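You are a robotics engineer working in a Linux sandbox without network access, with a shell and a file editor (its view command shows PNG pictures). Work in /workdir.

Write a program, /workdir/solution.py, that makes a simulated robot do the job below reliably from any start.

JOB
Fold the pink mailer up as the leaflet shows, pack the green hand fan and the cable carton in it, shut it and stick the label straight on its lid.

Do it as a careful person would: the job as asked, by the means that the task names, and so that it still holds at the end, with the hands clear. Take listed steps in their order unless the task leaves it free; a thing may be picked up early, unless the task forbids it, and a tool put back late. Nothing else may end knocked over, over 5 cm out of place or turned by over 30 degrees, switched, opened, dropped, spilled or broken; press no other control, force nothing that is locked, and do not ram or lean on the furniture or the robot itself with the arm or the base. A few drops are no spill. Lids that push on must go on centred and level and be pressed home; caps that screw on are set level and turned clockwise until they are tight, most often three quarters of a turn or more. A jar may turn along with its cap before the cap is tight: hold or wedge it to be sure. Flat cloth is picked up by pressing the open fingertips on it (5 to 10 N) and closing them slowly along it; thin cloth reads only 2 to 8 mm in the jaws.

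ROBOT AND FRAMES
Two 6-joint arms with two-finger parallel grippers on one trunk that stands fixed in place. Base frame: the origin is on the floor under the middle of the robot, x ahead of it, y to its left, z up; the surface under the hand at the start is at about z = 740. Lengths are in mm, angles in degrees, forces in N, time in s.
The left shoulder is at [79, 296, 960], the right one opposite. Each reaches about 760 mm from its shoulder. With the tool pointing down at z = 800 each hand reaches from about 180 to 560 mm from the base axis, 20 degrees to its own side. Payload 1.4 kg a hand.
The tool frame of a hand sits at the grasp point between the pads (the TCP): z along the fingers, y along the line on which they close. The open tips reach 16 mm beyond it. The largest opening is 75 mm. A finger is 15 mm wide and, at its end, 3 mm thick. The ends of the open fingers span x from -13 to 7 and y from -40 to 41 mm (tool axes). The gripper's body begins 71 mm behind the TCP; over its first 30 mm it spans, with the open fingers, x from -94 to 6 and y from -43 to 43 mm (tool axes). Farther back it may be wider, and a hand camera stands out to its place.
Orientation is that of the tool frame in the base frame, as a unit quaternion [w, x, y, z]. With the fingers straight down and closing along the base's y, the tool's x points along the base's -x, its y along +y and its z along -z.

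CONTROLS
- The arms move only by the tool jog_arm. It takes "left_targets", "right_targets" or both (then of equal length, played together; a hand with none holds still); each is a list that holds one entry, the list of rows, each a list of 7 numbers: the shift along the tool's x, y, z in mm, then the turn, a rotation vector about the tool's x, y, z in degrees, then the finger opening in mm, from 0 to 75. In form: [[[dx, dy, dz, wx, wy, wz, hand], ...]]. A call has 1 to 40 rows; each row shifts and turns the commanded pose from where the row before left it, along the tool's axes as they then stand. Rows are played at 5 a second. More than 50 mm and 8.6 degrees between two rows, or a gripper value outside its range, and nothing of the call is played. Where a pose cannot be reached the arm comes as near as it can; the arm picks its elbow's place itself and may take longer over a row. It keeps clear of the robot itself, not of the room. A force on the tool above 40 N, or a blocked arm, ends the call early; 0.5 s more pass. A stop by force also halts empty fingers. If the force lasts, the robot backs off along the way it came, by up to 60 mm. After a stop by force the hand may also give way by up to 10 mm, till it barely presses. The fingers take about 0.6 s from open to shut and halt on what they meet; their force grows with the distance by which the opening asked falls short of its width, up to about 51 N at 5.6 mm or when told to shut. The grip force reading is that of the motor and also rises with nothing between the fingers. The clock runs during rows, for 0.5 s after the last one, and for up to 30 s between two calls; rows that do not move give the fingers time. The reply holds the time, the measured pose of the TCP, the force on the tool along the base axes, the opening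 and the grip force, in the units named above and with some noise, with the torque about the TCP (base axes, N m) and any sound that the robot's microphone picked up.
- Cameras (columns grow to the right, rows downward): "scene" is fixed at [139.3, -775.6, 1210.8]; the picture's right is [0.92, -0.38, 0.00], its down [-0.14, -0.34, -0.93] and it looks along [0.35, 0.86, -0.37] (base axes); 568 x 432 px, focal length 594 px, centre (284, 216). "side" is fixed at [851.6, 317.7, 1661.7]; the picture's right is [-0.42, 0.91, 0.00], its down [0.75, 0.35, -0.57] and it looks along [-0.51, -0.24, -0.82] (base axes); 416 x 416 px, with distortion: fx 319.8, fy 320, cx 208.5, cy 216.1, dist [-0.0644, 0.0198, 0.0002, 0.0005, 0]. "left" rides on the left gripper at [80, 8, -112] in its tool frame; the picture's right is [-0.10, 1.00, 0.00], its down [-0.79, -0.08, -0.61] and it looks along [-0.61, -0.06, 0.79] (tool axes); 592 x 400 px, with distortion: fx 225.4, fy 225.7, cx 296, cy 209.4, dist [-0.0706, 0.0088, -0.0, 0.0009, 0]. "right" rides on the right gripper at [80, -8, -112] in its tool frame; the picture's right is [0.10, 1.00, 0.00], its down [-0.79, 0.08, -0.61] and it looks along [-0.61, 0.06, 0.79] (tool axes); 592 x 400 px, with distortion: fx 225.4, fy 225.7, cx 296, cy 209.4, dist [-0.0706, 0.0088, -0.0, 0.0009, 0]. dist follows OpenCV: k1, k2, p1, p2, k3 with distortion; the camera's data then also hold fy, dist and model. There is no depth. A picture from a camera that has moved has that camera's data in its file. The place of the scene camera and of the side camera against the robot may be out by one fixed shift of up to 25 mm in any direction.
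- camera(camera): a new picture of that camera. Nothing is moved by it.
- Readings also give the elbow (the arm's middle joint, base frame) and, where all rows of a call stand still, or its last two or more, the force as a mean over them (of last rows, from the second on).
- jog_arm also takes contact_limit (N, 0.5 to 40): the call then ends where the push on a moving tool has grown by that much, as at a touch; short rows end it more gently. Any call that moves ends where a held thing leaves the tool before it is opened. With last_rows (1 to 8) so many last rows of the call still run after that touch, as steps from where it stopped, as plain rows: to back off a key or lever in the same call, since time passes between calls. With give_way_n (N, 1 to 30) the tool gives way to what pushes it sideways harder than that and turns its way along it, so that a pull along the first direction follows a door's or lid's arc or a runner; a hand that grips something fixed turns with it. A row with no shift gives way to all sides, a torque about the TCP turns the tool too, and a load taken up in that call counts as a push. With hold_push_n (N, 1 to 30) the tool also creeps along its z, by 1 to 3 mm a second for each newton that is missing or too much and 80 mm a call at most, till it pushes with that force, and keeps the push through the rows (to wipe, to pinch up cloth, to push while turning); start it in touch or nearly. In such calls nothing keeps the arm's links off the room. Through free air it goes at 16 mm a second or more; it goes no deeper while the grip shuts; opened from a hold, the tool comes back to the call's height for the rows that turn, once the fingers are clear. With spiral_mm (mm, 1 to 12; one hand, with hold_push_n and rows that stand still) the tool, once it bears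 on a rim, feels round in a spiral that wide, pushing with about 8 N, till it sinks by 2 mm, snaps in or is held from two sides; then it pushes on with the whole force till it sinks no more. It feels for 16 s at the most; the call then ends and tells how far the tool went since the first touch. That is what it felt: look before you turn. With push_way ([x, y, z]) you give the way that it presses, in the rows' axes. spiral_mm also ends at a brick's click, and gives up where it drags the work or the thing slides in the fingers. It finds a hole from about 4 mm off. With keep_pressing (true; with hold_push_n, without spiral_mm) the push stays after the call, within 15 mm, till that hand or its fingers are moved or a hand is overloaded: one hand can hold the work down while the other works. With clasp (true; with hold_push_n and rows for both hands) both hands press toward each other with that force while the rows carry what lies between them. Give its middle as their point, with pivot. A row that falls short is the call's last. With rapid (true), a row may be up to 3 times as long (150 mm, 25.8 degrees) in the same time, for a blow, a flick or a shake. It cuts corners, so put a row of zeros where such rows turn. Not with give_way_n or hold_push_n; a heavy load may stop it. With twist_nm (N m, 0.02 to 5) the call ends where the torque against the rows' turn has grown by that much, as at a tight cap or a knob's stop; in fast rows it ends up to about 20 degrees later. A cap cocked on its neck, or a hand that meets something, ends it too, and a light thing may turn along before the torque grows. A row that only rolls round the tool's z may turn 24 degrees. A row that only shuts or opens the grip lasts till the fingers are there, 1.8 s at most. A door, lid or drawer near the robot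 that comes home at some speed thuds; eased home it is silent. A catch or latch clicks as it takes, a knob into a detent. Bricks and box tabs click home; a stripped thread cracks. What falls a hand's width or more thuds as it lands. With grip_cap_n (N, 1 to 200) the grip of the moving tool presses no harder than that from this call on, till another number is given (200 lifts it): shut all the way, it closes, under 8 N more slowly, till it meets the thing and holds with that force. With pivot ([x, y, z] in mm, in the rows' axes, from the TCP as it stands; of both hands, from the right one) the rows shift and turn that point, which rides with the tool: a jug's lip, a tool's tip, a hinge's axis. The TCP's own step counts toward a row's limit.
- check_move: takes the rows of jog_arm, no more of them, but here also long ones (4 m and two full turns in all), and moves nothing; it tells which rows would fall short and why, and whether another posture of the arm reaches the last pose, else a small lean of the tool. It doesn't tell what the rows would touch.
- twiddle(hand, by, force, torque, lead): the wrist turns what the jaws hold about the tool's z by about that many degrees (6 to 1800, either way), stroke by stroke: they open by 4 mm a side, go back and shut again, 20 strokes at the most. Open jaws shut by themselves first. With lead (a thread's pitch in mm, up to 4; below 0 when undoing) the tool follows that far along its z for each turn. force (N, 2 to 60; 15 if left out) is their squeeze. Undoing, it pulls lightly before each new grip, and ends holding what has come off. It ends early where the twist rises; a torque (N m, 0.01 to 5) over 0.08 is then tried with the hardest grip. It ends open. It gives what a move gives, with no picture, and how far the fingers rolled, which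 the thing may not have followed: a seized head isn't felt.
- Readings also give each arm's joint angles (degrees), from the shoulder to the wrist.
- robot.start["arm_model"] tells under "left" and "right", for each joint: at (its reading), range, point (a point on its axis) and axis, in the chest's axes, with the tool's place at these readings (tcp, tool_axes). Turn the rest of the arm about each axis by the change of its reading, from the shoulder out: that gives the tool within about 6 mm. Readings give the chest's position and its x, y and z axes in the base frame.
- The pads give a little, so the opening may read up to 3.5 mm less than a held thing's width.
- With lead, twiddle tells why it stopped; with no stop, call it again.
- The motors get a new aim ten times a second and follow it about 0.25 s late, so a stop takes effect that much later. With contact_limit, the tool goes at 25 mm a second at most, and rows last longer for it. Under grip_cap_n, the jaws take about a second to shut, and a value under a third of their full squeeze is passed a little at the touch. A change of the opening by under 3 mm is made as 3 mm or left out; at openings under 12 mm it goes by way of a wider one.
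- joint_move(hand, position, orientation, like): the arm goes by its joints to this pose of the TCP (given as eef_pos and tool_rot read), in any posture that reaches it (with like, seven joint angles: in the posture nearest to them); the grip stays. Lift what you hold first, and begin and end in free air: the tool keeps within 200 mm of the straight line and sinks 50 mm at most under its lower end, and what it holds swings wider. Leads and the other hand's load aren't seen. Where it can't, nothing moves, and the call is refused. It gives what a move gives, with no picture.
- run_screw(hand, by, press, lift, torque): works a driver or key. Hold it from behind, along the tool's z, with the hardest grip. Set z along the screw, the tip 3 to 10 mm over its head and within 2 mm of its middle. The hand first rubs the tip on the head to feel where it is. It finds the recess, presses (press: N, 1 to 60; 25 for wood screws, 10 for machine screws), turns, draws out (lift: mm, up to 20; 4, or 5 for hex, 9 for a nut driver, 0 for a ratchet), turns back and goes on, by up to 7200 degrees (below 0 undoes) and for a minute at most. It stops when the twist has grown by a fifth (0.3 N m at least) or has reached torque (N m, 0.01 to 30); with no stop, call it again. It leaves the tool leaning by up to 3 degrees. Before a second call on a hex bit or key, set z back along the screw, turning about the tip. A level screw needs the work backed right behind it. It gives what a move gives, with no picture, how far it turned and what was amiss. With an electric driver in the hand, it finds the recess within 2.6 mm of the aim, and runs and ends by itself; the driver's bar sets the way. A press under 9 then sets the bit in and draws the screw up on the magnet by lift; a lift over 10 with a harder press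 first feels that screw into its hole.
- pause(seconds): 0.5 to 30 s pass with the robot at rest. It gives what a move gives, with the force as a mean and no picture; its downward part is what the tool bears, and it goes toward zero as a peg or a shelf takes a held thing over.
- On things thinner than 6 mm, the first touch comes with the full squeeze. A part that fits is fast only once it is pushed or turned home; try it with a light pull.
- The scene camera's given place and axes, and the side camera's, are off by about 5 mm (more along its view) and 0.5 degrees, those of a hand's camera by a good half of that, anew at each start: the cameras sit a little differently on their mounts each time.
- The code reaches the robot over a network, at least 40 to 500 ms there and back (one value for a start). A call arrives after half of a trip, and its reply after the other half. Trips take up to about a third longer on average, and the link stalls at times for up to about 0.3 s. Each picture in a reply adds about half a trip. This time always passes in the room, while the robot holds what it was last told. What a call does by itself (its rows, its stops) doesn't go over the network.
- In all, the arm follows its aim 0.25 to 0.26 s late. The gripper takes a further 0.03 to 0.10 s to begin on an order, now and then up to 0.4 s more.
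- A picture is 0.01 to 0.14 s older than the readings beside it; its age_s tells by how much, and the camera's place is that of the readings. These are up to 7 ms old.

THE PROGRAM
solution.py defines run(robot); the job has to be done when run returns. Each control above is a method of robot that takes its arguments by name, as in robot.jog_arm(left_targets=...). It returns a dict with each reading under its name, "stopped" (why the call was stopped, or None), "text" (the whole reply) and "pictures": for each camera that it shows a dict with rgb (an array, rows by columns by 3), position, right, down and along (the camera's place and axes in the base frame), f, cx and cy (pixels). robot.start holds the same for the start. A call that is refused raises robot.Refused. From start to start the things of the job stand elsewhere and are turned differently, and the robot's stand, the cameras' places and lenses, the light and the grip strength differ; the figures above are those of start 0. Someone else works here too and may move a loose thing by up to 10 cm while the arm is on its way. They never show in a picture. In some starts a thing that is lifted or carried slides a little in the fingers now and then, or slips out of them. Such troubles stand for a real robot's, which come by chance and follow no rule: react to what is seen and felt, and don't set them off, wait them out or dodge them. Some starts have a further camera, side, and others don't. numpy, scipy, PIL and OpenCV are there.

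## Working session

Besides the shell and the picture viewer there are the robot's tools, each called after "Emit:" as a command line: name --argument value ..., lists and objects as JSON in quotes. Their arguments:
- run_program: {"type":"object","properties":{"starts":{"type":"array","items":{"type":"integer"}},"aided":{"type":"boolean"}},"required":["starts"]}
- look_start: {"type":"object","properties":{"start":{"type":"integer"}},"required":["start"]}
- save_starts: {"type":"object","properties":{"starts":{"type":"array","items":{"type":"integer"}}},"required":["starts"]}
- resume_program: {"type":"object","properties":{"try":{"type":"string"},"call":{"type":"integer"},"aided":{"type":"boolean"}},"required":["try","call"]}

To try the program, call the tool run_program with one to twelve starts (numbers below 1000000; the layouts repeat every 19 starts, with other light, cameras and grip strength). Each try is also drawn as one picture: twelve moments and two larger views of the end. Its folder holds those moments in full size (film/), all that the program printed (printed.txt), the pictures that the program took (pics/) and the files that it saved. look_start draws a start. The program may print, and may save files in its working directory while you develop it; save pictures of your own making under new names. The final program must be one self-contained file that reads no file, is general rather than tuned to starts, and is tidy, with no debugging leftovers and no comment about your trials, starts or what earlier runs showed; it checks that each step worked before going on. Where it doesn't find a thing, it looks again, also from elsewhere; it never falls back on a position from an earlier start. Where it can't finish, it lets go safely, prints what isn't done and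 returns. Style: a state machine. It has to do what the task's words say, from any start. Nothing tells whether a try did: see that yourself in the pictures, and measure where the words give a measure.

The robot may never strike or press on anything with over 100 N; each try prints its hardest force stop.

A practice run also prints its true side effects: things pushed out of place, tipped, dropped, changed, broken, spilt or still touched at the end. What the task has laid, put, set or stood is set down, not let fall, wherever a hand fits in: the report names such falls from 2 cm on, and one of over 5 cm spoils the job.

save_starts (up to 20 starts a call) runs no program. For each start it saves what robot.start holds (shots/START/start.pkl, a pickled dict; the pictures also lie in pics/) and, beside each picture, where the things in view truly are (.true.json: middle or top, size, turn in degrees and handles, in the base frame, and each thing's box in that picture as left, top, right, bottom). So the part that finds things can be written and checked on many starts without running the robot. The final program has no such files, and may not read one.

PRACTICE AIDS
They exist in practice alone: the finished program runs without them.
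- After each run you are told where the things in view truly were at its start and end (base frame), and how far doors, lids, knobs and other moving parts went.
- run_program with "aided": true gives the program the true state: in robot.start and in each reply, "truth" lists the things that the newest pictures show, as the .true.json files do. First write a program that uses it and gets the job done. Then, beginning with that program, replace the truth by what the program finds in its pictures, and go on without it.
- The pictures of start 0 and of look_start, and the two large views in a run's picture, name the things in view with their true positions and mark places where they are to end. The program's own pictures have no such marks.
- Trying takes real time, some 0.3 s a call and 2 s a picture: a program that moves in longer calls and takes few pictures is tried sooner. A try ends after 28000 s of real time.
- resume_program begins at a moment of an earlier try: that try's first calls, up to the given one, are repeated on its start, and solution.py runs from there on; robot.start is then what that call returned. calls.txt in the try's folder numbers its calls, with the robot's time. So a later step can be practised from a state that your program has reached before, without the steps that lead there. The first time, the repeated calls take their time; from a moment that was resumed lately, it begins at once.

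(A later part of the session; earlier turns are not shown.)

```bash
cd /workdir; sed -n 278,364p p/j_job.py; cat p/h_label.py p/g_goods.py p/k_run.py
```

```text
        return 'crease_back_wall'

    def crease_back_wall(self):
        """Fold the back wall far over and press it, so that it springs back to upright."""
        self.bring(self.stations['near'], 14)
        self.hold('right', HOLD_FLAP)
        rest = self.angle('back') + .6 * self.angle('lid')
        self.approach('left', under_lid(rest - 11, 105))
        self.expected = {'back': 86, 'lid': 0, 'left back ear': -15, 'right back ear': -15}
        self.do('left', [under_lid(a) for a in np.linspace(rest - 11, 135, 11)] + [on_back_wall(135, 3)], 15)
        self.do('left', [on_back_wall(148, 16)])
        self.robot.pause(seconds=6)
        self.do('left', [on_back_wall(135, 3), *map(under_lid, np.linspace(135, 68, 7)), under_lid(68, 105)], 15)
        self.check('left')
        self.require('back', 77)
        return 'crease_front_wall'

    def crease_front_wall(self):
        self.bring(self.stations['far'])
        self.hold('right', HOLD_FLAP)
        rest = self.angle('front')
        start = on_front_wall(rest).moved(shift(x=-10))
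        self.approach('left', start.moved(shift(z=20)))
        self.expected = {'front': 86, 'left front ear': -7, 'right front ear': -7}
        self.do('left', [start] + [on_front_wall(a, np.interp(a, [30, 60], [4.5, 3])) for a in np.linspace(rest, 135, 14)])
        self.do('left', [on_front_wall(150, 15)])
        self.robot.pause(seconds=6)
        self.do('left', [*map(on_front_wall, (140, 120, 100, 80, 66)), on_front_wall(66).moved(shift(z=35))])
        self.check('left')
        self.require('front', 77)
        return 'fold_right_ears'

    # ------------------------------------------------------------ ears and side walls

    def fold_ears(self, hand):
        for wall in ('back', 'front'):
            ear, upright = f'{hand} {wall} ear', self.angle(wall)
            if self.angle(ear) < 68:
                start = self.angle(ear) - 12
                self.approach(hand, on_ear(wall, upright, start).moved(shift(0, 25, 15)))
                self.expected = {ear: 80} if wall in self.tracker.locked else {ear: 80, wall: upright - 6}
                self.do(hand, [on_ear(wall, upright, a) for a in np.linspace(start, 165, 15)])
                back = [on_ear(wall, upright, a) for a in (145, 125, 105, 85, 62)]
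                self.do(hand, back + [back[-1].backed(50)])
                self.check(hand)
                self.require(ear, 68)

    def ears_open(self, hand):
        """An ear that stands too far out jams the side wall as it rises."""
        return self.angle(f'{hand} outer') < 25 and min(self.angle(f'{hand} {wall} ear') for wall in EAR_LEANS) < 66

    def fold_right_ears(self):
        self.bring(self.stations['far'], 20)
        if self.holding['left'] is None:
            self.step_aside('right')
        self.hold('left', HOLD_SIDE)
        self.fold_ears('right')
        return 'straighten_front_wall'

    def straighten_front_wall(self):
        """The ears have drawn their walls outward: push these upright again."""
        self.hold('left', HOLD_SIDE)
        Y = -50 if self.box[1, 3] < 45 else 25
        start = on_front_wall(62, 0, Y).moved(shift(x=-6))
        self.approach('right', start.moved(shift(z=20)))
        self.expected = {'front': 86}
        self.do('right', [start, *(on_front_wall(*key, Y) for key in ((80, 1), (92, 1), (80, 0))), start, start.moved(shift(z=30))], 5)
        self.check('right')
        self.require('front', 80)
        return 'straighten_back_wall'

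    def straighten_back_wall(self):
        self.hold('left', HOLD_SIDE)
        self.approach('right', under_lid(66, 105))
        self.expected = {'back': 87}
        self.do('right', [*map(under_lid, (66, 80, 88, 88, 80)), under_lid(76, 105)], 8)
        self.check('right')
        self.require('back', 80)
        return 'roll_right_side'

    def roll_side(self, hand):
        """Raise the side wall, roll its inner half over the ears and work its tabs into their slots."""
        raised, half_rolled, rolled = ({f'{hand} {panel}': angle for panel, angle in shape.items()} for shape in (RAISED, HALF_ROLLED, ROLLED))
        clicks, standing = self.arms.clicks + 2, self.angle(f'{hand} outer') > 78
        if standing or self.angle(f'{hand} top') + self.angle(f'{hand} inner') > 70:
            strokes = [(FLAP_BACK, 6), (FLAP_IN, 5)]
        else:

# ---------------------------------------------------------------- the label, in a frame at its middle with x away from its free end

LABEL = 50.
LABEL_OUTLINE = oblong(-LABEL, LABEL, LABEL)
LABEL_BEND = LABEL / 3
ON_LID = shift(3, 0, 78)
HOLD_TOP = way((29, 90, 79), lean(110, 12, 110), 50, force=(0, 0, -20))


def feeder_blocks(label):
    """The feeder, and the label's free end that stands out from it."""
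    return [block(label, (-28, -62, -75), (95, 62, 1)), block(label, (-54, -54, -6), (-28, 54, 4))]


class Pinch(NamedTuple):
    """The right hand's pads about the left (1) or right (-1) corner of the label's free end, which they bend up by tilt as they shut."""
    tilt: float
    swivel: float
    corner: int

    def way(self, grip=0., roll=0., lift=0.):
        """The pinch, rolled up about the inner side of that corner, and lifted."""
        bent = [-LABEL_BEND - 19 * cosd(self.tilt), 19 * sind(self.tilt)]
        x, z = np.array(bent) + np.subtract([-39, -10], bent) * grip / 32
        R = rot('y', self.tilt) @ rot('z', self.swivel * self.corner) @ rot('y', -90) @ lean(0, 0, 270)
        w = way((x, 30, z), R, grip, pad(grip, 1)).moved(shift(0, LABEL_BEND, lift) @ pose(rot('x', roll)) @ shift(y=-LABEL_BEND))
        return w if self.corner > 0 else w.mirrored()


def on_label(X, Y, force=0.):
    return way((X, Y, 79), lean(65, 20, 90), force=(0, 0, -force))


def find_label(tracker, views):
    """Pose of the label on its feeder, roughly, or None."""
    votes = tracker.from_above(views, lambda v: v.evidence('label'), 75)
    place, share = match_shape(np.where(IN_REACH['right'], votes, np.minimum(votes, 0)), [LABEL_OUTLINE], np.arange(-45, 46, 5), 24)
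    print('match label', place, round(share, 2))  # dev
    return on_table(*place, 75) if share > .95 else None


def fit_label(pic, camera, guess, tilt=1.):
    """Pose of a label, level to within about tilt, from its white edges; and how many of their points agree."""
    turns = rot('z', np.repeat([0, 90, 180, 270], 16))
    points = np.einsum('nij,nj->ni', turns, np.c_[np.full(64, LABEL), np.tile(np.linspace(-44, 44, 16), 4), np.zeros(64)])
    outward = turns[:, :, 0]
    white = 2.5 * pic['rgb'].min(2) - 1.5 * pic['rgb'].max(2)
    x = np.zeros(6)

    def placed(x):
        return guess @ pose(from_rotvec(x[3:]), x[:3])

    for radius in (20, 12, 6, 3, 3):
        T = inv(camera) @ placed(x)
        pixels, normals = image_normals(pic, apply(T, points), np.cross(outward, [0, 0, 1]) @ T[:3, :3].T, outward @ T[:3, :3].T)
        found, fall = edge_search(white, pixels, normals, radius)
        before, after = (at_pixels(white, found + d * normals) for d in (-1.5, 2))
        good = (fall > 35) & (before > 80) & (after < .8 * before)

        def errors(x):
            misses = ((project(pic, apply(inv(camera) @ placed(x), points)) - found) * normals).sum(1)
            return np.r_[misses[good], x / [40, 40, 8, tilt, tilt, 20]]

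        x = least_squares(errors, x, loss='cauchy').x
    return placed(x), (np.abs(errors(x)[:-6]) < 1).sum()


# ---------------------------------------------------------------- the goods

def prism(outline, low, high):
    return np.array([(x, y, z) for x, y in outline for z in (low, high)], float)


def oblong(x0, x1, half):
    return np.array([(x0, -half), (x1, -half), (x1, half), (x0, half)], float)


class Goods(NamedTuple):
    """A thing to pack, in a frame on the table under its middle with x along it."""
    parts: list
    looks: list
    spot: tuple
    width: float
    packed: np.ndarray
    lean: float
    turns: tuple

    def blocks(self, T):
        return [block(T, *part) for part in self.parts]

    def balls(self):
        balls = []
        for low, high in self.parts:
            r = (high[2] - low[2]) / 2
            axes = [np.linspace(a + .8 * r, b - .8 * r, int((b - a) / r / 1.5) + 1) for a, b in zip(low[:2], high[:2])]
            balls += [(x, y, low[2] + r, r) for x in axes[0] for y in axes[1]]
        return np.array(balls)

    def grasp(self, camera, tilt, sideways=0):
        """Fingers on both long sides, with the camera toward one end and the tail leaning toward it."""
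        return way(np.add(self.spot, (0, 0, abs(sideways) / 2)), rot('x', sideways) @ lean(camera, tilt, camera), self.width + 26)

    def mask(self, pic, camera, T):
        return silhouette(pic, [apply(inv(camera) @ T, hull) for hull in self.looks], convex=True)


FAN_HEAD = rot('z', np.arange(0, 360, 20))[:, :2, 0] * 45 + [48.5, 0]
GOODS = {'fan': Goods([((2, -46, 0), (95, 46, 42)), ((-95, -18, 0), (2, 18, 30))],
                      [prism(FAN_HEAD, 10, 32), prism(oblong(-74, 10, 17), 4, 28)],
                      (-30, 0, 10), 36, pose(rot('y', -10) @ rot('z', -90), (2, 0, 10)), 0, (0,)),
         'carton': Goods([((-37.5, -20, 0), (37.5, 20, 18))], [prism(oblong(-37.5, 37.5, 20), 0, 18)],
                         (0, 0, 4), 40, pose(p=(2, 52, 31)), 30, (0, 180))}
IN_REACH = {hand: (norm(GRID - shoulder(hand)[:2]) < 790) & (GRID[..., 0] > 130) for hand in HANDS}


def find_goods(tracker, views, name):
    """Pose of a thing that lies on the table, or None."""
    goods, where = GOODS[name], IN_REACH['left']
    height = goods.looks[0][:, 2].max() - 3
    if name == 'carton':
        stripe = tracker.from_above(views, lambda v: v.teal, height) > .1
        where = where & (cv2.dilate(np.uint8(stripe), np.ones((21, 21))) > 0)
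    votes = tracker.from_above(views, lambda v: v.evidence(name), height)
    place, share = match_shape(np.where(where, votes, np.minimum(votes, 0)), [hull[::2, :2] for hull in goods.looks],
                               np.arange(0, 360 / len(goods.turns), 12), 30)
    print('match', name, place, round(share, 2))  # dev
    return fit_goods(tracker, views, name, on_table(*place))[0] if share > 1. else None


def fit_goods(tracker, views, name, guess):
    """Pose near a guess where the thing's outline covers the most of its colour, and the share of that colour in it."""
    goods, score = GOODS[name], tracker.scorer(views, name, guess)

    def placed(x):
        return guess @ pose(rot('z', x[2]), (*x[:2], 0))

    x, best = climb(lambda x: score(lambda pic, camera: goods.mask(pic, camera, placed(x))), (0, 0, 0), (8, 8, 8), 5)
    camera = tracker.camera(views[-1])
    return placed(x), cv2.mean(views[-1].evidence(name), goods.mask(views[-1].pic, camera, placed(x)))[0]


STATES = ('survey', 'clear_table', 'lift_wing', 'raise_front_wall', 'raise_back_wall', 'crease_back_wall', 'crease_front_wall',
          'fold_right_ears', 'straighten_front_wall', 'straighten_back_wall', 'roll_right_side', 'flatten_wing', 'fold_left_ears',
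          'roll_left_side', 'pack', 'fold_wings', 'bend_tuck', 'shut_lid', 'peel_label', 'lay_label', 'tack_label',
          'release_label', 'press_label')
TRIES = 5


def attempt(job, step):
    """What a step of the job returns, or None after trouble."""
    try:
        return getattr(job, step)()
    except (Trouble, job.robot.Refused) as trouble:
        print(f'{step}: {trouble}')


def work(job, state):
    """Run the states; one that meets trouble is tried again. Returns the state at which the work has ended."""
    tries = Counter()
    while state != 'done' and tries[state] < TRIES:
        tries[state] += 1
        following = attempt(job, state)
        if following is None:
            attempt(job, 'recover')
        state = following or state
    return state


def run(robot):
    job = Job(robot)
    state = work(job, STATES[0])
    if state == 'done':
        print('The mailer is folded, packed, shut and labelled.')
    else:
        attempt(job, 'give_up')
        print('Not done:', ', '.join(name.replace('_', ' ') for name in STATES[STATES.index(state):]))
```

```bash
cd /workdir; cat p/i_bench.py p/e_arms.py; cat tmp/e5.py tmp/e4.py
```

```text
# ---------------------------------------------------------------- what all the steps share

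def sided(hand, w):
    return w if hand == 'left' else w.mirrored()


class Bench:
    """The robot at its table: what it knows of the things there, and its common moves."""

    def __init__(self, robot):
        self.robot = robot
        self.tracker = Tracker(robot.start)
        self.arms = Arms(robot, self.tracker)
        self.fixed = [name for name in robot.start['pictures'] if name not in HANDS]
        self.holding = dict.fromkeys(HANDS)
        self.things = {}
        self.feeder = None
        self.expected, self.otherwise = {}, []

    @property
    def box(self):
        return self.tracker.box()

    def angle(self, hinge):
        return self.tracker.angles()[hinge]

    def surroundings(self, but=None):
        feeder = [block(EYE, (150, -700, TABLE), (1000, 700, TABLE + 80))] if self.feeder is None else feeder_blocks(self.feeder)
        return FURNITURE + feeder + [b for name, T in self.things.items() if name != but for b in GOODS[name].blocks(T)]

    def obstacles(self):
        return self.surroundings() + mailer_blocks(self.box, self.tracker.angles())

    def ease(self, hand, ways, blocks):
        """The least room, in degrees to a joint's end or in mm to the blocks, along ways in the room."""
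        Q = np.array([ik(hand, w.pose) for w in ways])
        room = joint_margin(Q).min()
        if room < 0:
            return room - 100
        gaps = clearances(*arm_balls(hand, Q, max(w.grip for w in ways)), blocks)
        gaps[:, 0] += 20
        gaps[:, 1:len(FURNITURE)] -= 12
        return min(room, gaps.min())

    # ------------------------------------------------------------ looking

    def view(self, name):
        return View(name, self.robot.camera(camera=name)['pictures'][name], self.arms.reply)

    def views(self, hand):
        """Pictures of the fixed cameras, of the other hand if it is free, and last of this one."""
        return [self.view(name) for name in self.fixed + [OTHER[hand]] * (self.holding[OTHER[hand]] is None) + [hand]]

    def agrees(self, views):
        agreeing, due = sum(self.tracker.update(view) for view in views)
        return agreeing > max(.6 * due, 20)

    def look(self, hand, views=None):
        """Measure the mailer against a hand; raises Trouble if it is no longer where it was."""
        before = self.box
        self.tracker.drift()
        if not self.agrees(views or [self.view(hand)]):
            self.find_mailer(views or self.views(hand), 120)
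        if distance(before, self.box) > 16 or abs(yaw_of(inv(before) @ self.box)) > 8:
            raise Trouble('the mailer has moved')

    def find_mailer(self, views, reach):
        """Fit the mailer where it was, or where it covers the most pink if its edges agree better there."""
        tracker, moved = self.tracker, copy.deepcopy(self.tracker)
        moved.place(moved.search(views, reach), 8)
        here, there = (sum(t.update(view) for view in views)[0] for t in (tracker, moved))
        print('  find', here, there, moved.x[Tracker.BOX] - tracker.x[Tracker.BOX])  # dev
        if there > 1.1 * here:
            tracker.x, tracker.P = moved.x, moved.P

    def check(self, hand):
        """Measure the folds that have been worked on: they may be anywhere up to their expected angles, or stand otherwise."""
        views, before = self.views(hand), self.tracker.angles()
        if self.otherwise:
            self.expected = self.tracker.choose(views, [self.expected, *self.otherwise, {h: before[h] for h in self.expected}])
            before = {**before, **self.expected}
        for hinge, angle in self.expected.items():
            self.tracker.expect(hinge, angle)
        trial = copy.deepcopy(self.tracker)
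        trial.drift()
        for view in views:
            trial.update(view)
        for hinge, angle in self.expected.items():
            self.tracker.expect(hinge, trial.scan(views, hinge, min(before[hinge], angle) - 9, max(before[hinge], angle) + 16))
        self.look(hand, views)
        self.expected, self.otherwise = {}, []

    def require(self, hinge, least):
        if self.angle(hinge) < least:
            self.expected = {hinge: self.angle(hinge)}
            raise Trouble(f'the {hinge} fold stands at {self.angle(hinge):.0f} degrees')

    def locate(self, name, views=()):
        """Find the label or one of the goods, from more and more places."""
        hand = 'right' if name == 'label' else 'left'
        views = list(views) or self.views(hand)
        for w in [None] + LOOKOUTS:
            if w:
                self.arms.travel(hand, sided(hand, w), self.obstacles())
                views = views[-3:] + [self.view(hand)]
            found = find_label(self.tracker, views) if name == 'label' else find_goods(self.tracker, views, name)
            if found is not None:
                return found
        raise Trouble(f'the {name} is not to be seen')

    # ------------------------------------------------------------ moving about the mailer

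    def placed(self, hand, w):
        """A way of the left hand in the mailer's frame, as it is for this hand in the room."""
        return sided(hand, w).moved(self.box)

    def goto(self, hand, w):
        self.arms.travel(hand, self.placed(hand, w), self.obstacles())

    def approach(self, hand, w):
        self.goto(hand, w)
        self.look(hand)

    def do(self, hand, ways, step=12., **options):
        self.arms.follow({hand: [self.placed(hand, w) for w in ways]}, step, **options)

    def steer(self, hand, ways):
        """Go through ways one by one, each led by as much as the loaded arm has lagged before."""
        lead = np.zeros(3)
        for w in ways:
            w = self.placed(hand, w)
            self.arms.follow({hand: [w.moved(shift(*lead))]}, 8)
            lag = apply(w.pose, TIP) - apply(self.arms.where(hand), TIP)
            lead = np.clip(lead + .7 * lag, -25, 25)
        return lead

    def lag(self, hand):
        """How far the fingertips have stayed behind their command."""
        return norm(apply(self.arms.aim[hand], TIP) - apply(self.arms.reading(hand), TIP))

    def hold(self, hand, w):
        """Press the mailer down; a way with open fingers first shuts them on a wall."""
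        if self.holding[hand] is w:
            return
        self.let_go(hand)
        self.approach(hand, Way(shift(z=62 if w.grip else 25) @ w.pose, w.grip))
        self.holding[hand] = w
        if w.grip:
            self.do(hand, [Way(shift(z=50) @ w.pose, w.grip), Way(w.pose, w.grip)] + [Way(w.pose)] * 7 + [w.gripping(0)], 10, grip_cap_n=30)
            if self.arms.width(hand) < 1:
                raise Trouble(f'the {hand} hand has missed the wall')
        else:
            self.do(hand, [Way(shift(z=-1) @ w.pose), w], 10)

    def let_go(self, hand):
        held, self.holding[hand] = self.holding[hand], None
        if held is not None:
            here = Way(self.arms.where(hand))
            wide = here.gripping(max(held.grip - 4, 0))
            ways = [here, wide, wide, wide, wide.moved(shift(z=65))] if held.grip else [here, here.moved(shift(z=30))]
            self.arms.follow({hand: ways}, grip_cap_n=200)

    def step_aside(self, *hands):
        for hand in hands:
            self.let_go(hand)
        for hand in hands:
            self.goto(hand, ASIDE)

    def bring(self, goal, slack=9.):
        """Have the mailer lie at this pose."""
        for _ in range(4):
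            off = inv(goal) @ self.box
            if max(abs(off[0, 3]), abs(off[1, 3]) / 2, 2 * abs(yaw_of(off))) < slack:
                return
            self.drag(goal)
        raise Trouble('the mailer will not slide into place')

    def edge_spots(self, hand):
        """Where a fingertip can press sideways against the mailer."""
        if f'{hand} outer' in self.tracker.locked:
            return [(0, 115), (30, 115), (-30, 115)]
        poses = panel_poses(EYE, self.tracker.angles())
        return [(X, Y) for panel, spots in EDGE_SPOTS.items() for X, Y in spots
                if apply(poses[f'{hand} {panel}'], (X, Y * SIDE[hand], 0))[2] < 7]

    def drag(self, goal):
        """Slide the mailer toward a pose, clamped between two fingertips that face each other."""
        def best(hand, spot):
            options = [sided(hand, at_edge(spot, camera, 3.5)) for camera in (180, 205, 230, 255, 155)]
            path = [blend(self.box, goal, t) for t in np.linspace(0, 1, 5)]
            return max(((min(15, self.ease(hand, [w.moved(T) for T in path], self.surroundings())), w) for w in options),
                       key=lambda option: option[0])

        pairs = [(best('left', a), best('right', b)) for a in self.edge_spots('left') for b in self.edge_spots('right') if a[0] == b[0]]
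        print('ease', [[round(e) for e, _ in p] for p in pairs])  # dev
        if not pairs:
            raise Trouble('the mailer offers no edges to slide it by')
        fingers = {h: w for h, (_, w) in zip(HANDS, max(pairs, key=lambda pair: min(pair[0][0], pair[1][0])))}

        def off(hand, out, up):
            return Way(self.box @ shift(0, out * SIDE[hand], up) @ fingers[hand].pose)

        for hand in HANDS:
            self.let_go(hand)
        for hand in HANDS:
            self.arms.travel(hand, off(hand, 10, 30), self.obstacles())
            self.look(hand)
        path = [blend(self.box, goal, t) for t in np.linspace(0, 1, 7)]
        self.arms.follow({h: [off(h, 9, 8), off(h, 8, -3), w.moved(path[0])] for h, w in fingers.items()}, 8)
        self.arms.follow({h: [w.moved(T) for T in path] for h, w in fingers.items()}, 12)
        self.tracker.place((*goal[:2, 3], yaw_of(goal)), 7)
        lead = dict.fromkeys(HANDS, np.zeros(3))
        for _ in range(4):
            lags = [(goal @ w.pose - self.arms.where(h))[:2, 3] for h, w in fingers.items()]
            lags = [np.array([lag[0], np.mean(lags, 0)[1], 0]) for lag in lags]
            if max(map(norm, lags)) < 4:
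                break
            lead = {h: lead[h] + lag for h, lag in zip(HANDS, lags)}
            self.arms.follow({h: [w.moved(shift(*lead[h]) @ goal)] for h, w in fingers.items()}, 6)
        here = {h: Way(self.arms.where(h)) for h in HANDS}
        self.arms.follow({h: [w.moved(shift(0, 8 * SIDE[h], up)) for up in (0, 35)] for h, w in here.items()})
        self.find_mailer(self.views('left'), 40)

# ---------------------------------------------------------------- motion

ARM_GUARD = 25.


def within_reach(hand, T):
    """The pose, if need be leaned back toward the shoulder about the fingertips."""
    tip = apply(T, TIP)
    axis = rot('z', azimuth_of(tip - shoulder(hand)))[:, 1]
    leaned = (shift(*tip) @ pose(from_rotvec(-deg * axis)) @ shift(*-tip) @ T for deg in range(13))
    return next((U for U in leaned if joint_margin(ik(hand, U)) > 2), T)


class Arms:
    """Moves the hands through true poses, by way of the tracker's model of the arms' errors."""

    def __init__(self, robot, tracker):
        self.robot, self.tracker = robot, tracker
        self.reply = robot.start
        self.aim = {h: read_pose(self.reply, h) for h in HANDS}
        self.grip = {h: float(np.clip(self.reply[h + '_width'], 0, 75)) for h in HANDS}
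        self.load = dict.fromkeys(HANDS, NO_LOAD)
        self.clicks = 0

    def reading(self, hand):
        return read_pose(self.reply, hand)

    def where(self, hand):
        return self.tracker.true_pose(hand, self.reading(hand))

    def width(self, hand):
        return self.reply[hand + '_width']

    def balls(self, hand):
        return arm_balls(hand, ik(hand, self.where(hand)), self.grip[hand], self.load[hand])

    def aim_for(self, hand, w):
        """The command that gives the way's pose, led beyond it so that the soft joints exert its force."""
        T = within_reach(hand, self.tracker.command(hand, w.pose))
        if not w.force.any():
            return T
        q = ik(hand, T)
        point = apply(T @ inv(w.pose), w.point)
        torque = np.array([axis @ np.cross(point - origin, w.force) for origin, axis, _ in chain(hand, q)])
        return fk(hand, np.clip(q + np.degrees(torque / 1000 / JOINT_STIFFNESS), *JOINT_RANGE.T))

    def rows(self, aims, step=15., turn=5.):
        """Rows of at most so much that lead one hand or both through lists of (aim, opening)."""
        aims = {h: [(self.aim[h], 0)] + aims[h] for h in aims}
        rows = {h: [] for h in aims}
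        for legs in zip(*[zip(a, a[1:]) for a in aims.values()]):
            moves = [inv(A) @ B for (A, _), (B, _) in legs]
            n = int(max(max(norm(D[:3, 3]) / step, norm(to_rotvec(D[:3, :3])) / turn) for D in moves)) + 1
            for hand, ((A, _), (B, grip)) in zip(aims, legs):
                rows[hand] += [(blend(A, B, (i + 1) / n), grip) for i in range(n)]
        return rows

    def follow(self, ways, step=15., turn=5., **options):
        """Straight moves through the ways of one hand or both."""
        self.play(self.rows({h: [(self.aim_for(h, w), w.grip) for w in ways[h]] for h in ways}, step, turn), **options)

    def travel(self, hand, w, blocks, step=40.):
        """Go to a way on a path that keeps clear of the blocks and of the other arm."""
        centres, radii = self.balls(OTHER[hand])

        def gaps(Q):
            return clearances(*arm_balls(hand, Q, w.grip, self.load[hand]), blocks, (centres, radii + ARM_GUARD))

        end = self.aim_for(hand, Way(w.pose))
        if joint_margin(ik(hand, end)) < 0:
            raise Trouble(f'the {hand} arm cannot reach that far')
        start, goal = (ik(hand, self.tracker.true_pose(hand, T)) for T in (self.aim[hand], end))
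        if gaps(goal)[0, -1] < -ARM_GUARD:
            raise Trouble(f'the {OTHER[hand]} arm is in the way')
        path = [ik(hand, self.tracker.command(hand, fk(hand, q))) for q in find_path(hand, start, goal, gaps)]
        rows = [(self.aim[hand], w.grip)] * 2 if w.grip < self.grip[hand] - 5 else []
        for a, b in zip(path, path[1:]):
            fine = [fk(hand, q) for q in np.linspace(a, b, 11)]
            moves = [inv(A) @ B for A, B in zip(fine, fine[1:])]
            n = int(10 * max(max(norm(D[:3, 3]) / step, norm(to_rotvec(D[:3, :3])) * 5 / step) for D in moves)) + 1
            rows += [(fk(hand, q), w.grip) for q in [*np.linspace(a, b, n + 1)[1:], b]]
        self.play({hand: rows + rows[-1:]})

    def targets(self, rows):
        """The rows as the robot takes them: each is a step from the one before."""
        def step(A, B, grip):
            D = inv(A) @ B
            return [*map(float, D[:3, 3]), *map(float, to_rotvec(D[:3, :3])), float(grip)]
        return {h + '_targets': [[step(A, B, grip) for (A, _), (B, grip) in zip([(self.aim[h], 0), *rows[h]], rows[h])]] for h in rows}

    def playable(self, rows):
        """The rows, but those that come too near the robot's body moved forward; raises Trouble if some still fall short."""
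        for _ in range(5):
            text = self.robot.check_move(**self.targets(rows))['text']
            short = re.search(r'(left|right) hand would fall short: row (\d+)', text)
            if not short:
                return rows
            hand, row = short[1], int(short[2]) - 1
            if hand not in rows or "robot's body" not in text:
                break
            gaps = clearances(*arm_balls(hand, [ik(hand, T) for T, _ in rows[hand]], 40), FURNITURE[1:]).min(1)
            steps = np.clip(gaps[row] + 6 - gaps, 0, 16)
            rows = {**rows, hand: [(shift(x=step) @ T, grip) for step, (T, grip) in zip(steps, rows[hand])]}
        raise Trouble(f'the move cannot be made: {text}')

    def play(self, rows, **options):
        """Send (aim, opening) rows; raises Trouble if the robot ends them early."""
        while all(rows.values()):
            part = self.playable({h: rows[h][:40] for h in rows})
            self.reply = self.robot.jog_arm(**self.targets(part), **options)
            self.clicks += self.reply['text'].count('click')
            stop = self.reply['stopped'] or self.reply['text'] * ('out of reach' in self.reply['text'])
            last = re.search(r'row (\d+)', stop)
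            done = int(last[1]) if last else 40
            for hand in part:
                self.aim[hand], self.grip[hand] = part[hand][:done][-1]
            if self.reply['stopped']:
                meant, self.aim = self.aim, {h: self.reading(h) for h in HANDS}
                if 'held thing left' not in stop or any(len(self.load[h]) for h in rows):
                    raise Trouble(f'the move was stopped: {stop}')
                self.play(self.rows({h: [(meant[h], self.grip[h])] for h in HANDS}))
            elif stop:
                raise Trouble('the move has fallen short')
            rows = {h: rows[h][done:] for h in rows}
RESUME=True; GUARD=False
def lab(j,tag):
    a=j.arms; j.view('right'); t=j.robot.things['label']; print(j.robot.n,tag, np.subtract(t['centre'],j.robot.things['lid']['centre']), t['tilt'], t.get('foot_top_z'),'w',a.width('right'), 'tip',apply(inv(j.box)@a.where('right'),TIP).round(), 'lid',j.robot.things['lid']['centre'], a.reply['right_ft_force'], a.reply['left_ft_force'], apply(inv(j.box)@a.where('left'),TIP).round())
def EXP(j):
    arms=j.arms; j.pinch=Pinch(32,0,1); lab(j,'laid')
    base=Way(j.tracker.true_pose('right', arms.aim['right']))
    def go(x,z): arms.follow({'right':[base.moved(shift(*j.box[:3,:3]@(x,0,z)))]},3)
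    def test(tag,z=0):
        j.goto('left',AWAY); go(-9,z); lab(j,tag+' pulled'); go(0,z); lab(j,tag+' back')
    def dab(X,Y,F,t):
        j.goto('left', on_label(X,Y).moved(shift(z=25))); j.do('left',[on_label(X,Y),on_label(X,Y,F)],10); j.robot.pause(seconds=t); lab(j,f'dab {X} {Y}'); j.do('left',[on_label(X,Y),on_label(X,Y).moved(shift(z=20))],10)
    dab(38,0,14,3); test('long')
    try: dab(5,0,8,.5); test('centre')
    except Trouble as t: print(t)
    go(0,-5); lab(j,'lower'); test('lower',-5)
    return 'done'
RESUME=True; GUARD=False
def lab(j,tag):
    a=j.arms; t=j.robot.things['label']; print(j.robot.n,tag, j.robot.thing('label'), t.get('size'),'w',a.width('right'), 'tip',apply(inv(j.box)@a.where('right'),TIP).round(), 'lid',j.robot.things['lid']['centre'], a.reply['right_ft_force'], a.reply['left_ft_force'], apply(inv(j.box)@a.where('left'),TIP).round())
def EXP(j):
    arms=j.arms; st=j.robot.origin.split('_')[1]
    if st=='129':
        h='left'; j.expected={}; c=arms.clicks+2
        for ways,step in [(FLAP_UP, 10), (FLAP_OVER, 8), (FLAP_IN, 5)]: j.do(h,ways,step)
        print(j.squeeze_side(h)); show(j,h,'squeezed'); j.do(h,[AT_FOOT.gripping(13)]*4+[ON_TOP]); j.do(h, OFF_WALL, 10, grip_cap_n=200); show(j,h,'off')
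        j.expected,j.otherwise={'left outer':89,'left top':70,'left inner':105},[]; j.recover(); j.roll_left_side(); show(j,h,'relocked'); j.view('left'); show(j,h,'relocked')
        return 'done'
    j.pinch=Pinch(32,0,1); lab(j,'laid')
    j.goto('left', on_label(33,0).moved(shift(z=25)))
    for X,Y in ((33,0),(33,33)):
        j.do('left',[on_label(X,Y).moved(shift(z=14)),on_label(X,Y),on_label(X,Y,7),on_label(X,Y,7)],10); lab(j,'dab7')
        if st=='128': j.do('left',[on_label(X,Y,14)]*2,10); lab(j,'dab14')
        j.do('left',[on_label(X,Y),on_label(X,Y).moved(shift(z=14))],10)
    resting = Way(HOLD_TOP.pose, HOLD_TOP.grip)
    j.goto('left', resting.moved(shift(z=20))); j.do('left', [resting, HOLD_TOP], 10)
    free = Way(j.tracker.true_pose('right', arms.aim['right']) @ shift(y=-4), 10)
    arms.follow({'right':[free]*4},5); lab(j,'open')
    for x,z in ((5,1),(10,1),(15,2),(20,3),(25,4),(30,5),(40,8),(45,35)):
        arms.follow({'right':[free.moved(shift(*j.box[:3,:3]@(-x,0,z)))]},5); j.view('right'); lab(j,f'back{x}')
    j.do('left', [resting, resting.moved(shift(z=30))], 10); j.step_aside('right'); j.goto('left',OVER_LID); j.view('left'); lab(j,'end')
    return 'done'
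```

```bash
cd /workdir; for r in 107_start128 108_start128 106_start114; do echo == $r; cut -c1-260 runs/$r/printed.txt | tail -22; done; cat p/x_dev.py | head -150
```

```text
== 107_start128
done  t=854 0 troubles
== 108_start128
done  t=849 0 troubles
== 106_start114
done  t=848 0 troubles

# ================================================================ development only
import pickle, glob, os, traceback, builtins, sys, time
np.set_printoptions(suppress=True, precision=1, linewidth=200)
SHORT = {h: (h[0].upper() + {'front ear': 'fe', 'back ear': 'be'}.get(h.split(' ', 1)[1], h.split()[-1][:3]) if ' ' in h else h) for h in HINGES}
LONG = {v: k for k, v in SHORT.items()}
DRY = False; EXP = None; RESUME = False; STOP = None; GUARD = True; PEEK = True
OUT = []
def print(*a):
    line = ' '.join(map(str, a)); OUT.append(line)
    if DRY: builtins.print(line) if DRY > 1 or ':' in line else 0
    else: open('dev.txt', 'a').write(line + '\n')


def truth_of(reply):
    out = {}
    for t in reply.get('truth', []):
        n = t['name'].replace('pink mailer ', '')
        for a, b in ((' wall top', ' top'), (' lid wing', ' wing'), (' wall', ''), (' flap', ''), ('pink mailer', 'box'), ('green hand ', ''), ('cable ', '')):
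            n = n.replace(a, b)
        out[n] = t
    return out


class Spy:
    def __init__(s, robot):
        s.robot, s.start, s.Refused, s.n, s.log, s.ang, s.seen, s.tbox, s.things, s.job, s.state = robot, robot.start, robot.Refused, 0, [], dict(FLAT), {}, None, {}, None, ''
        s.checks = 0; s.note(robot.start)

    def note(s, r):
        tr = truth_of(r); s.things.update(tr); s.seen.update({k: s.n for k in tr})
        s.ang = {k: tr[k]['now'] if k in tr and 'now' in tr[k] else s.ang[k] for k in HINGES}
        if 'box' in tr: s.tbox = [*tr['box']['centre'], wrap(tr['box']['yaw'] + 90), tr['box']['tilt']]

    def fresh(s, k): return s.seen.get(k, -9) >= s.n - 4

    def thing(s, n):
        if n not in s.things: return ''
        t = s.things[n]; B = on_table(*np.array(s.tbox)[[0, 1, 3]]); return f"{n}{'' if s.fresh(n) else '?'}{apply(inv(B), t['centre']).round()} yaw{wrap(t['yaw'] - s.tbox[3]):.0f} tilt{t['tilt']}"

    def __getattr__(s, name):
        def call(**kw):
            j = s.job
            if s.log: s.log[-1]['aim'] = dict(j.arms.aim)
            r = getattr(s.robot, name)(**kw)
            if name == 'check_move':
                s.checks += 1
                if 'every row' not in r['text']: print('  NOTE check', s.n, r['text'][:230])
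                return r
            s.n += 1; s.note(r)
            ex = [x for x in r['text'].split('\n') if x and not x.startswith(('left_', 'right_', 'time', 'chest', 'stops so', 'left joints', 'right joints'))]
            if ex and name != 'camera': print('  NOTE', s.n, ex)
            f = sys._getframe(1); stack = []
            while f and f.f_code.co_name not in ('work', 'attempt'): stack.append(f.f_code.co_name); f = f.f_back
            if not DRY: s.log.append(dict(n=s.n, number=s.n + s.checks, call=name, kw=kw, r=r, ang=s.ang, seen={k for k in s.seen if s.seen[k] == s.n}, tbox=s.tbox, x=j.tracker.x.copy(), P=j.tracker.P.copy() if name == 'camera' else None,
                              locked=set(j.tracker.locked), aim=dict(j.arms.aim), arms={k: v for k, v in j.arms.reply.items() if k != 'pictures'}, stack=stack[::-1], things=dict(s.things),
                              job=freeze(copy.deepcopy({k: getattr(j, k) for k in ('holding', 'things', 'carried', 'expected', 'otherwise', 'feeder', 'pinch')}))))
            return r
        return call


class Dev(Job):
    def report(s, tag, names=None):
        spy, A = s.robot, s.tracker.angles(); names = names or [k for k in HINGES if k not in s.tracker.locked and max(abs(spy.ang[k]), abs(A[k])) > 3]
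        if spy.tbox is None: return print(f'#{spy.n} {tag}', s.tracker.x[Tracker.BOX], *[f'{SHORT[k]}={A[k]:.0f}' for k in names])
        tb = np.array(spy.tbox)[[0, 1, 3]]
        print(f'#{spy.n} {tag}', *[f"{SHORT[k]}={A[k]:.0f}/{spy.ang[k]:.0f}{'' if spy.fresh(k) else '?'}" for k in names], f"box{tb.round()} err{s.tracker.x[Tracker.BOX] - tb}" + (f' TILT{spy.tbox[4]}' if spy.tbox[4] > 1 else '') + '?' * (not spy.fresh('box')))

    def agrees(s, views):
        fits = [s.tracker.update(v) for v in views]; a, d = sum(fits)
        if any(x < .7 * y for x, y in fits) or a < 40: print('  weak', s.robot.n, *[f'{v.name[:2]}{x}/{y}' for v, (x, y) in zip(views, fits)])
        return a > max(.6 * d, 20)

    def check(s, hand):
        expected = s.expected
        s.robot.log and s.robot.log[-1].update(expected=expected)
        try: super().check(hand)
        finally:
            s.report('check', list(expected)); spy = s.robot
            for k in HINGES:
                if spy.tbox and spy.fresh(k) and k not in s.tracker.locked and abs(spy.ang[k] - s.angle(k)) > 8:
                    print(f'  VISION {SHORT[k]} {s.angle(k):.0f} is {spy.ang[k]:.0f}')
                    if GUARD: s.tracker.expect(k, spy.ang[k], 3)

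    def put(s, T, height):
        name = s.carried[0]; super().put(T, height)
        if not DRY: print('  put', s.robot.thing(name), s.robot.things.get(name, {}).get('centre'))

    def in_box(s, name):
        r = super().in_box(name); print('  ', s.robot.thing(name)); return r

    def recover(s):
        print('  at', s.robot.n, s.robot.log[-1]['stack'] if s.robot.log else '', 'w', s.arms.width('left'), s.arms.width('right'))
        if PEEK and not DRY: [s.view(c) for c in (*s.fixed, *HANDS)]
        s.report('trouble'); super().recover(); s.report('recovered')


def wrapped(name):
    def state(s):
        spy = s.robot; spy.state = name
        if not DRY:
            plain = lambda o: {k: ({a: b for a, b in v.items() if a != 'pictures'} if k == 'reply' else v) for k, v in o.__dict__.items() if k not in ('robot', 'tracker', 'arms')}
            d = dict(state=name, job=plain(s), tracker=plain(s.tracker), arms=plain(s.arms), spy={k: getattr(spy, k) for k in ('n', 'ang', 'tbox', 'things', 'seen')})
            SNAPS[spy.n] = freeze(copy.deepcopy(d)); SNAPS[spy.n]['key'] = key_of(s.arms.reply)
        s.report(f'== {name} t={s.arms.reply["time_s"]:.0f}')
        if name == STOP: return 'done'
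        return getattr(Job, name)(s)
    return state
for _name in STATES: setattr(Dev, _name, wrapped(_name))
SNAPS = {}
def key_of(r): return [*np.round(r['left_eef_pos'], 1), *np.round(r['right_eef_pos'], 1)]


TUPLES = {c.__name__: c for c in (Way, Block, Pinch)}
def freeze(o):
    if type(o).__name__ in TUPLES: return {'__t': type(o).__name__, 'v': freeze(list(o))}
    if isinstance(o, dict): return {k: freeze(v) for k, v in o.items()}
    return type(o)(freeze(v) for v in o) if type(o) in (list, tuple) else o
def thaw(o):
    if isinstance(o, dict): return TUPLES[o['__t']](*thaw(o['v'])) if '__t' in o else {k: thaw(v) for k, v in o.items()}
    return type(o)(thaw(v) for v in o) if type(o) in (list, tuple) else o


def run(robot):
    spy = Spy(robot); state = STATES[0]
    if RESUME:
        r = robot.start; key = np.array([*r['left_eef_pos'], *r['right_eef_pos']] if 'left_eef_pos' in r else next(iter(r['pictures'].values()))['position'])
        cands = {f: pickle.load(open(f, 'rb')) for f in glob.glob('/workdir/tmp/snaps/*.pkl')}
        f = min(cands, key=lambda f: norm(cands[f]['key'] - key) if len(cands[f]['key']) == len(key) else 1e9); print('from', f, round(norm(cands[f]['key'] - key), 2))
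        d = thaw(cands[f]); state = d['state']; spy.origin = f.split('/')[-1][:-4]
        j = Dev.__new__(Dev); j.robot = spy; j.tracker = Tracker.__new__(Tracker); j.arms = Arms.__new__(Arms); j.arms.robot, j.arms.tracker = spy, j.tracker
        j.otherwise = []; j.__dict__.update(d['job']); j.tracker.__dict__.update(d['tracker']); j.arms.__dict__.update(d['arms']); spy.__dict__.update(d['spy'])
        j.holding = {h: w and next(v for k, v in globals().items() if k.startswith('HOLD_') and norm(v.point - w.point) < 12) for h, w in j.holding.items()}
    else: j = Dev(spy)
    spy.job = j
    try: state = EXP(j) if EXP else work(j, state)
    except Exception: print('CRASH:', traceback.format_exc()[-900:])
    finally:
        j.report('end'); print(*[spy.thing(n) for n in ('fan', 'carton', 'label')])
        builtins.print(state, spy.state, f't={j.arms.reply["time_s"]:.0f}', sum(':' in l and 'NOTE' not in l for l in OUT), 'troubles')
        if not DRY: pickle.dump(spy.log, open('log.pkl', 'wb')); pickle.dump(SNAPS, open('snaps.pkl', 'wb'))
    return j


def show(j, h, tag, hs=('out', 'top', 'inn', 'fe', 'be')):
    spy, r = j.robot, j.arms.reply; W = inv(j.box) @ j.arms.where(h); c = h[0].upper(); tb = spy.tbox
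    print(f'{spy.n} {tag:8}', *[f"{k}={spy.ang[LONG.get(c + k) or LONG[k]]:.0f}" + '?' * (spy.seen[LONG.get(c + k) or LONG[k]] < spy.n) for k in hs], f"tip{apply(W, TIP).round().astype(int)} w{r[h + '_width']:.1f} F{np.round(r[h + '_ft_force']).astype(int)} box{tb[0]:.0f},{tb[1]:.0f},{tb[3]:.0f}", f'tilt{tb[4]}' * (tb[4] > 1), j.arms.clicks or '')
```

```bash
cd /workdir; grep -H "^held fan\|^sight fan\|^held carton" runs/105_*/dev.txt runs/102_*/dev.txt | cut -c1-140; cat t/sum.py
```

```text
runs/105_start114/dev.txt:sight fan 0.81 [3. 1.]
runs/105_start114/dev.txt:held fan 0.58 [1. 0.] 2
runs/105_start114/dev.txt:sight fan 0.79 [-2.5 -1. ]
runs/105_start114/dev.txt:held carton 0.87 [-3. -0.] -1
runs/105_start114/dev.txt:sight fan 0.88 [-2.5  0. ]
runs/105_start114/dev.txt:held fan 0.38 [8. 1.] 0
runs/105_start114/dev.txt:held carton 0.37 [-1.  2.] 1
runs/105_start116/dev.txt:sight fan 0.86 [-6.5  0. ]
runs/105_start116/dev.txt:held fan 0.47 [ 5.5 -0.5] 0
runs/105_start116/dev.txt:sight fan 0.88 [-3.5  0. ]
runs/105_start116/dev.txt:held carton 0.89 [-1. -1.] 0
runs/105_start116/dev.txt:sight fan 0.87 [-2.  0.]
runs/105_start116/dev.txt:held fan 0.46 [4. 1.] 0
runs/105_start116/dev.txt:held carton 0.58 [-7.  2.] 6
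runs/105_start119/dev.txt:sight fan 0.76 [-2.5  2. ]
runs/105_start119/dev.txt:held fan 0.12 [2.5 2.5] 3
runs/105_start119/dev.txt:sight fan 0.85 [0.5 0. ]
runs/105_start119/dev.txt:held carton 0.37 [0. 0.] 0
runs/105_start119/dev.txt:sight fan 0.84 [-4.5 -2.5]
runs/105_start119/dev.txt:held fan 0.08 [2.5 1. ] 1
runs/105_start119/dev.txt:held carton 0.05 [ 1.5 -1. ] 1
runs/105_start121/dev.txt:sight fan 0.81 [ 2. -1.]
runs/105_start121/dev.txt:held fan 0.71 [0. 0.] 0
runs/105_start121/dev.txt:sight fan 0.83 [-3.5 -3. ]
runs/105_start121/dev.txt:held carton 0.61 [ 1. -0.] 0
runs/105_start121/dev.txt:sight fan 0.8 [-4. -4.]
runs/105_start121/dev.txt:held fan 0.38 [ 5.5 -0. ] 1
runs/105_start121/dev.txt:held carton 0.25 [0.5 3. ] 5
runs/105_start122/dev.txt:sight fan 0.85 [2. 2.]
runs/105_start122/dev.txt:held fan 0.33 [9. 1.] 1
runs/105_start122/dev.txt:sight fan 0.82 [-7.  2.]
runs/105_start122/dev.txt:held carton 0.71 [1. 0.] 0
runs/105_start122/dev.txt:sight fan 0.87 [-6.   1.5]
runs/105_start122/dev.txt:held fan 0.3 [6.  0.5] 1
runs/105_start122/dev.txt:held carton 0.35 [-5.  0.] 0
runs/105_start124/dev.txt:sight fan 0.8 [-2.  2.]
runs/105_start124/dev.txt:held fan 0.35 [4.5 0. ] 0
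runs/105_start124/dev.txt:sight fan 0.89 [ 2.  -0.5]
runs/105_start124/dev.txt:held carton 0.39 [ 0. -4.] 12
runs/105_start124/dev.txt:sight fan 0.89 [-7.   1.5]
runs/105_start124/dev.txt:held fan 0.31 [4. 5.] 4
runs/105_start124/dev.txt:held carton 0.48 [0. 0.] 0
runs/105_start126/dev.txt:sight fan 0.83 [2. 5.]
runs/105_start126/dev.txt:held fan 0.42 [ 5. -0.] 0
runs/105_start126/dev.txt:sight fan 0.85 [0. 3.]
runs/105_start126/dev.txt:held carton 0.87 [-3.  1.] 2
runs/105_start126/dev.txt:sight fan 0.87 [-7. -3.]
runs/105_start126/dev.txt:held fan 0.4 [9.5 1. ] 1
runs/105_start126/dev.txt:held carton 0.44 [ 0.  -1.5] -1
runs/105_start127/dev.txt:sight fan 0.81 [ 4. -1.]
runs/105_start127/dev.txt:held fan 0.11 [ 1.5 11. ] 8
runs/105_start127/dev.txt:sight fan 0.72 [0. 0.]
runs/105_start127/dev.txt:held carton 0.19 [2. 1.] 1
runs/105_start127/dev.txt:sight fan 0.76 [-8.  -2.5]
runs/105_start127/dev.txt:held fan 0.18 [8.  0.5] 1
runs/105_start127/dev.txt:held carton 0.21 [4.  2.5] 6
runs/105_start128/dev.txt:sight fan 0.72 [-3.  1.]
runs/105_start128/dev.txt:held fan 0.41 [4.5 1. ] 0
runs/105_start128/dev.txt:sight fan 0.82 [ 1.5 -1.5]
runs/105_start128/dev.txt:held carton 0.55 [1.5 2. ] 2
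runs/105_start128/dev.txt:sight fan 0.85 [-6. -1.]
runs/105_start128/dev.txt:held fan 0.38 [5.5 0. ] 0
runs/105_start128/dev.txt:held carton 0.56 [-8.5 -0. ] 2
runs/105_start129/dev.txt:held carton 0.72 [-0.5  1.5] 2
runs/105_start129/dev.txt:sight fan 0.85 [ 1.5 -3. ]
runs/105_start129/dev.txt:held fan 0.31 [7.5 2.5] 1
runs/105_start129/dev.txt:sight fan 0.8 [-7.  0.]
runs/105_start129/dev.txt:sight fan 0.87 [-2.5 -3. ]
runs/105_start129/dev.txt:held fan 0.27 [12. -0.] 0
runs/105_start129/dev.txt:held carton 0.42 [-0.5 -0. ] 0
runs/105_start131/dev.txt:sight fan 0.81 [2. 2.]
runs/105_start131/dev.txt:held fan 0.39 [3. 1.] 0
runs/105_start131/dev.txt:sight fan 0.9 [0.  0.5]
runs/105_start131/dev.txt:held carton 0.42 [-5.   0.5] 0
runs/105_start131/dev.txt:sight fan 0.86 [-10.   2.]
runs/105_start131/dev.txt:held fan 0.11 [ 9. -0.] 0
runs/105_start131/dev.txt:held carton 0.07 [-6.  2.] 2
runs/105_start132/dev.txt:sight fan 0.66 [-10.   5.]
runs/105_start132/dev.txt:held fan 0.34 [8.5 1. ] 0
runs/105_start132/dev.txt:sight fan 0.75 [-6.  2.]
runs/105_start132/dev.txt:held carton 0.68 [3.  0.5] -1
runs/105_start132/dev.txt:sight fan 0.84 [-6.5  2. ]
runs/105_start132/dev.txt:held fan 0.27 [7.5 1. ] 0
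runs/105_start132/dev.txt:held carton 0.34 [-6.  3.] 5
runs/102_start100/dev.txt:sight fan 0.77 [0. 2.]
runs/102_start100/dev.txt:held fan 0.07 [2.5 0.5] 1
runs/102_start100/dev.txt:sight fan 0.85 [-0.5  0. ]
runs/102_start100/dev.txt:held carton 0.79 [-1.   0.5] 1
runs/102_start100/dev.txt:sight fan 0.75 [-7.  0.]
runs/102_start100/dev.txt:held fan 0.27 [4.5 1. ] 1
runs/102_start100/dev.txt:held carton 0.3 [-7.  -0.5] 0
runs/102_start101/dev.txt:held carton 0.32 [ 0.  -0.5] -1
runs/102_start101/dev.txt:sight fan 0.52 [1. 6.]
runs/102_start101/dev.txt:sight fan 0.69 [-2.  2.]
runs/102_start101/dev.txt:held fan 0.04 [3. 1.] 2
runs/102_start101/dev.txt:sight fan 0.7 [ 0. -4.]
runs/102_start101/dev.txt:sight fan 0.7 [-3.5  0. ]
runs/102_start101/dev.txt:held fan 0.27 [39.  3.] 0
runs/102_start101/dev.txt:held carton -0.51 [4.  0.5] 3
runs/102_start103/dev.txt:sight fan 0.78 [3.5 1. ]
runs/102_start103/dev.txt:held fan 0.33 [3.5 0.5] 1
runs/102_start103/dev.txt:sight fan 0.86 [-2.  1.]
runs/102_start103/dev.txt:held carton 0.39 [1.5 0. ] 0
runs/102_start103/dev.txt:sight fan 0.85 [-5.  1.]
runs/102_start103/dev.txt:held fan 0.23 [12.  1.] 0
runs/102_start103/dev.txt:held carton 0.08 [ 2. -2.] -2
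runs/102_start104/dev.txt:sight fan 0.88 [6.5 2.5]
runs/102_start104/dev.txt:held fan 0.29 [3.5 0.5] 0
runs/102_start104/dev.txt:sight fan 0.79 [0.5 0. ]
runs/102_start104/dev.txt:held carton 0.86 [0.5 0. ] -1
runs/102_start104/dev.txt:sight fan 0.8 [-7. -2.]
runs/102_start104/dev.txt:held fan 0.31 [10.  0.] 0
runs/102_start104/dev.txt:held carton 0.23 [-4.  0.] 0
runs/102_start105/dev.txt:sight fan 0.78 [0.5 0.5]
runs/102_start105/dev.txt:held fan 0.17 [2.5 0.5] 1
runs/102_start105/dev.txt:sight fan 0.74 [ 0.5 -0.5]
runs/102_start105/dev.txt:held carton 0.42 [ 0.5 -1. ] 3
runs/102_start105/dev.txt:sight fan 0.75 [-4.5  0. ]
runs/102_start105/dev.txt:held fan 0.15 [ 6.5 10.5] 8
runs/102_start105/dev.txt:held carton 0.57 [ 1.  -0.5] -1
runs/102_start106/dev.txt:sight fan 0.61 [2. 2.]
runs/102_start106/dev.txt:held fan 0.1 [3.5 1. ] 1
runs/102_start106/dev.txt:sight fan 0.8 [0.5 0. ]
runs/102_start106/dev.txt:held carton 0.8 [-4. -0.] -1
runs/102_start106/dev.txt:sight fan 0.84 [-3.5 -1.5]
runs/102_start106/dev.txt:held fan 0.26 [ 4.5 -1. ] 0
runs/102_start106/dev.txt:held carton 0.07 [-8.  1.] 1
runs/102_start111/dev.txt:held carton 0.74 [-0.5  0. ] 1
runs/102_start111/dev.txt:sight fan 0.91 [ 3.5 -3.5]
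runs/102_start111/dev.txt:held fan 0.3 [ 4. -0.] 0
runs/102_start111/dev.txt:sight fan 0.87 [-0.  -0.5]
runs/102_start111/dev.txt:sight fan 0.84 [-5.5 -1. ]
runs/102_start111/dev.txt:held fan 0.37 [ 9.5 -1. ] 0
runs/102_start111/dev.txt:held carton -0.02 [-3.  4.] 7
runs/102_start112/dev.txt:sight fan 0.89 [2.5 4. ]
runs/102_start112/dev.txt:held fan 0.55 [3.5 0.5] 0
runs/102_start112/dev.txt:sight fan 0.92 [-0.5  0. ]
runs/102_start112/dev.txt:held carton 0.57 [-1.5  0. ] 1
runs/102_start112/dev.txt:sight fan 0.91 [-5.5  2.5]
runs/102_start112/dev.txt:held fan 0.5 [10.5  8. ] 7
runs/102_start112/dev.txt:held carton 0.57 [-1.5 -0.5] 0
runs/102_start95/dev.txt:sight fan 0.56 [-1.5  1. ]
runs/102_start95/dev.txt:held fan 0.55 [0.5 0. ] 2
runs/102_start95/dev.txt:sight fan 0.67 [0. 2.]
runs/102_start95/dev.txt:held carton 0.88 [-0.5 -0. ] 1
runs/102_start95/dev.txt:sight fan 0.88 [-1.  0.]
runs/102_start95/dev.txt:held fan 0.37 [ 3.5 -0. ] 0
runs/102_start95/dev.txt:held carton 0.33 [-3.   3.5] 5
runs/102_start96/dev.txt:held carton 0.28 [0.  1.5] 2
runs/102_start96/dev.txt:sight fan 0.75 [ 5. -1.]
runs/102_start96/dev.txt:held fan -0.04 [2. 0.] 0
runs/102_start96/dev.txt:sight fan 0.72 [ 1.5 -3. ]
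runs/102_start96/dev.txt:sight fan 0.76 [-40.5 -10.5]
runs/102_start96/dev.txt:sight fan 0.73 [-2.  0.]
runs/102_start96/dev.txt:held fan 0.32 [ 8.5 -0. ] 1
runs/102_start96/dev.txt:held carton 0.15 [-6.   0.5] 1
runs/102_start98/dev.txt:sight fan 0.89 [3.  1.5]
runs/102_start98/dev.txt:held fan 0.12 [3. 1.] 0
runs/102_start98/dev.txt:sight fan 0.89 [2.5 0. ]
runs/102_start98/dev.txt:held carton 0.66 [ 1.5 -0.5] 1
runs/102_start98/dev.txt:sight fan 0.81 [-6.5  0. ]
runs/102_start98/dev.txt:held fan 0.38 [7.  2.5] 1
runs/102_start98/dev.txt:held carton 0.52 [3.5 0. ] -1
runs/102_start99/dev.txt:held carton 0.75 [ 1. -0.] 1
runs/102_start99/dev.txt:sight fan 0.85 [4.5 6. ]
runs/102_start99/dev.txt:held fan 0.25 [3. 1.] 1
runs/102_start99/dev.txt:sight fan 0.8 [-1.  0.]
runs/102_start99/dev.txt:sight fan 0.84 [-5.  -1.5]
runs/102_start99/dev.txt:held fan 0.34 [ 7. -0.] -1
runs/102_start99/dev.txt:held carton 0.51 [-4.   0.5] 0
"usage: sum.py run [v]: troubles and end of each try"
import sys,glob,re
for d in sorted(glob.glob(f'/workdir/runs/{sys.argv[1]}_start*'),key=lambda d:int(d.split('start')[1])):
    n=int(d.split('start')[1]); L=open(d+'/dev.txt').read().split('\n'); p=open(d+'/printed.txt').read().strip().split('\n')[-1]
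    print(f'--- {n} (layout {n%19}) {p[:80]} | {L[-2][:130]}'); k=0; call=''
    for l in L:
        m=re.match(r'#(\d+)',l); call=m[1] if m else call
        if (re.match(r'[a-z_ ]+: |CRASH',l) or 'VISION' in l or 'TILT' in l) and k<int(sys.argv[2] if len(sys.argv)>2 else 6): print('    ',call,l[:150]); k+=1
```

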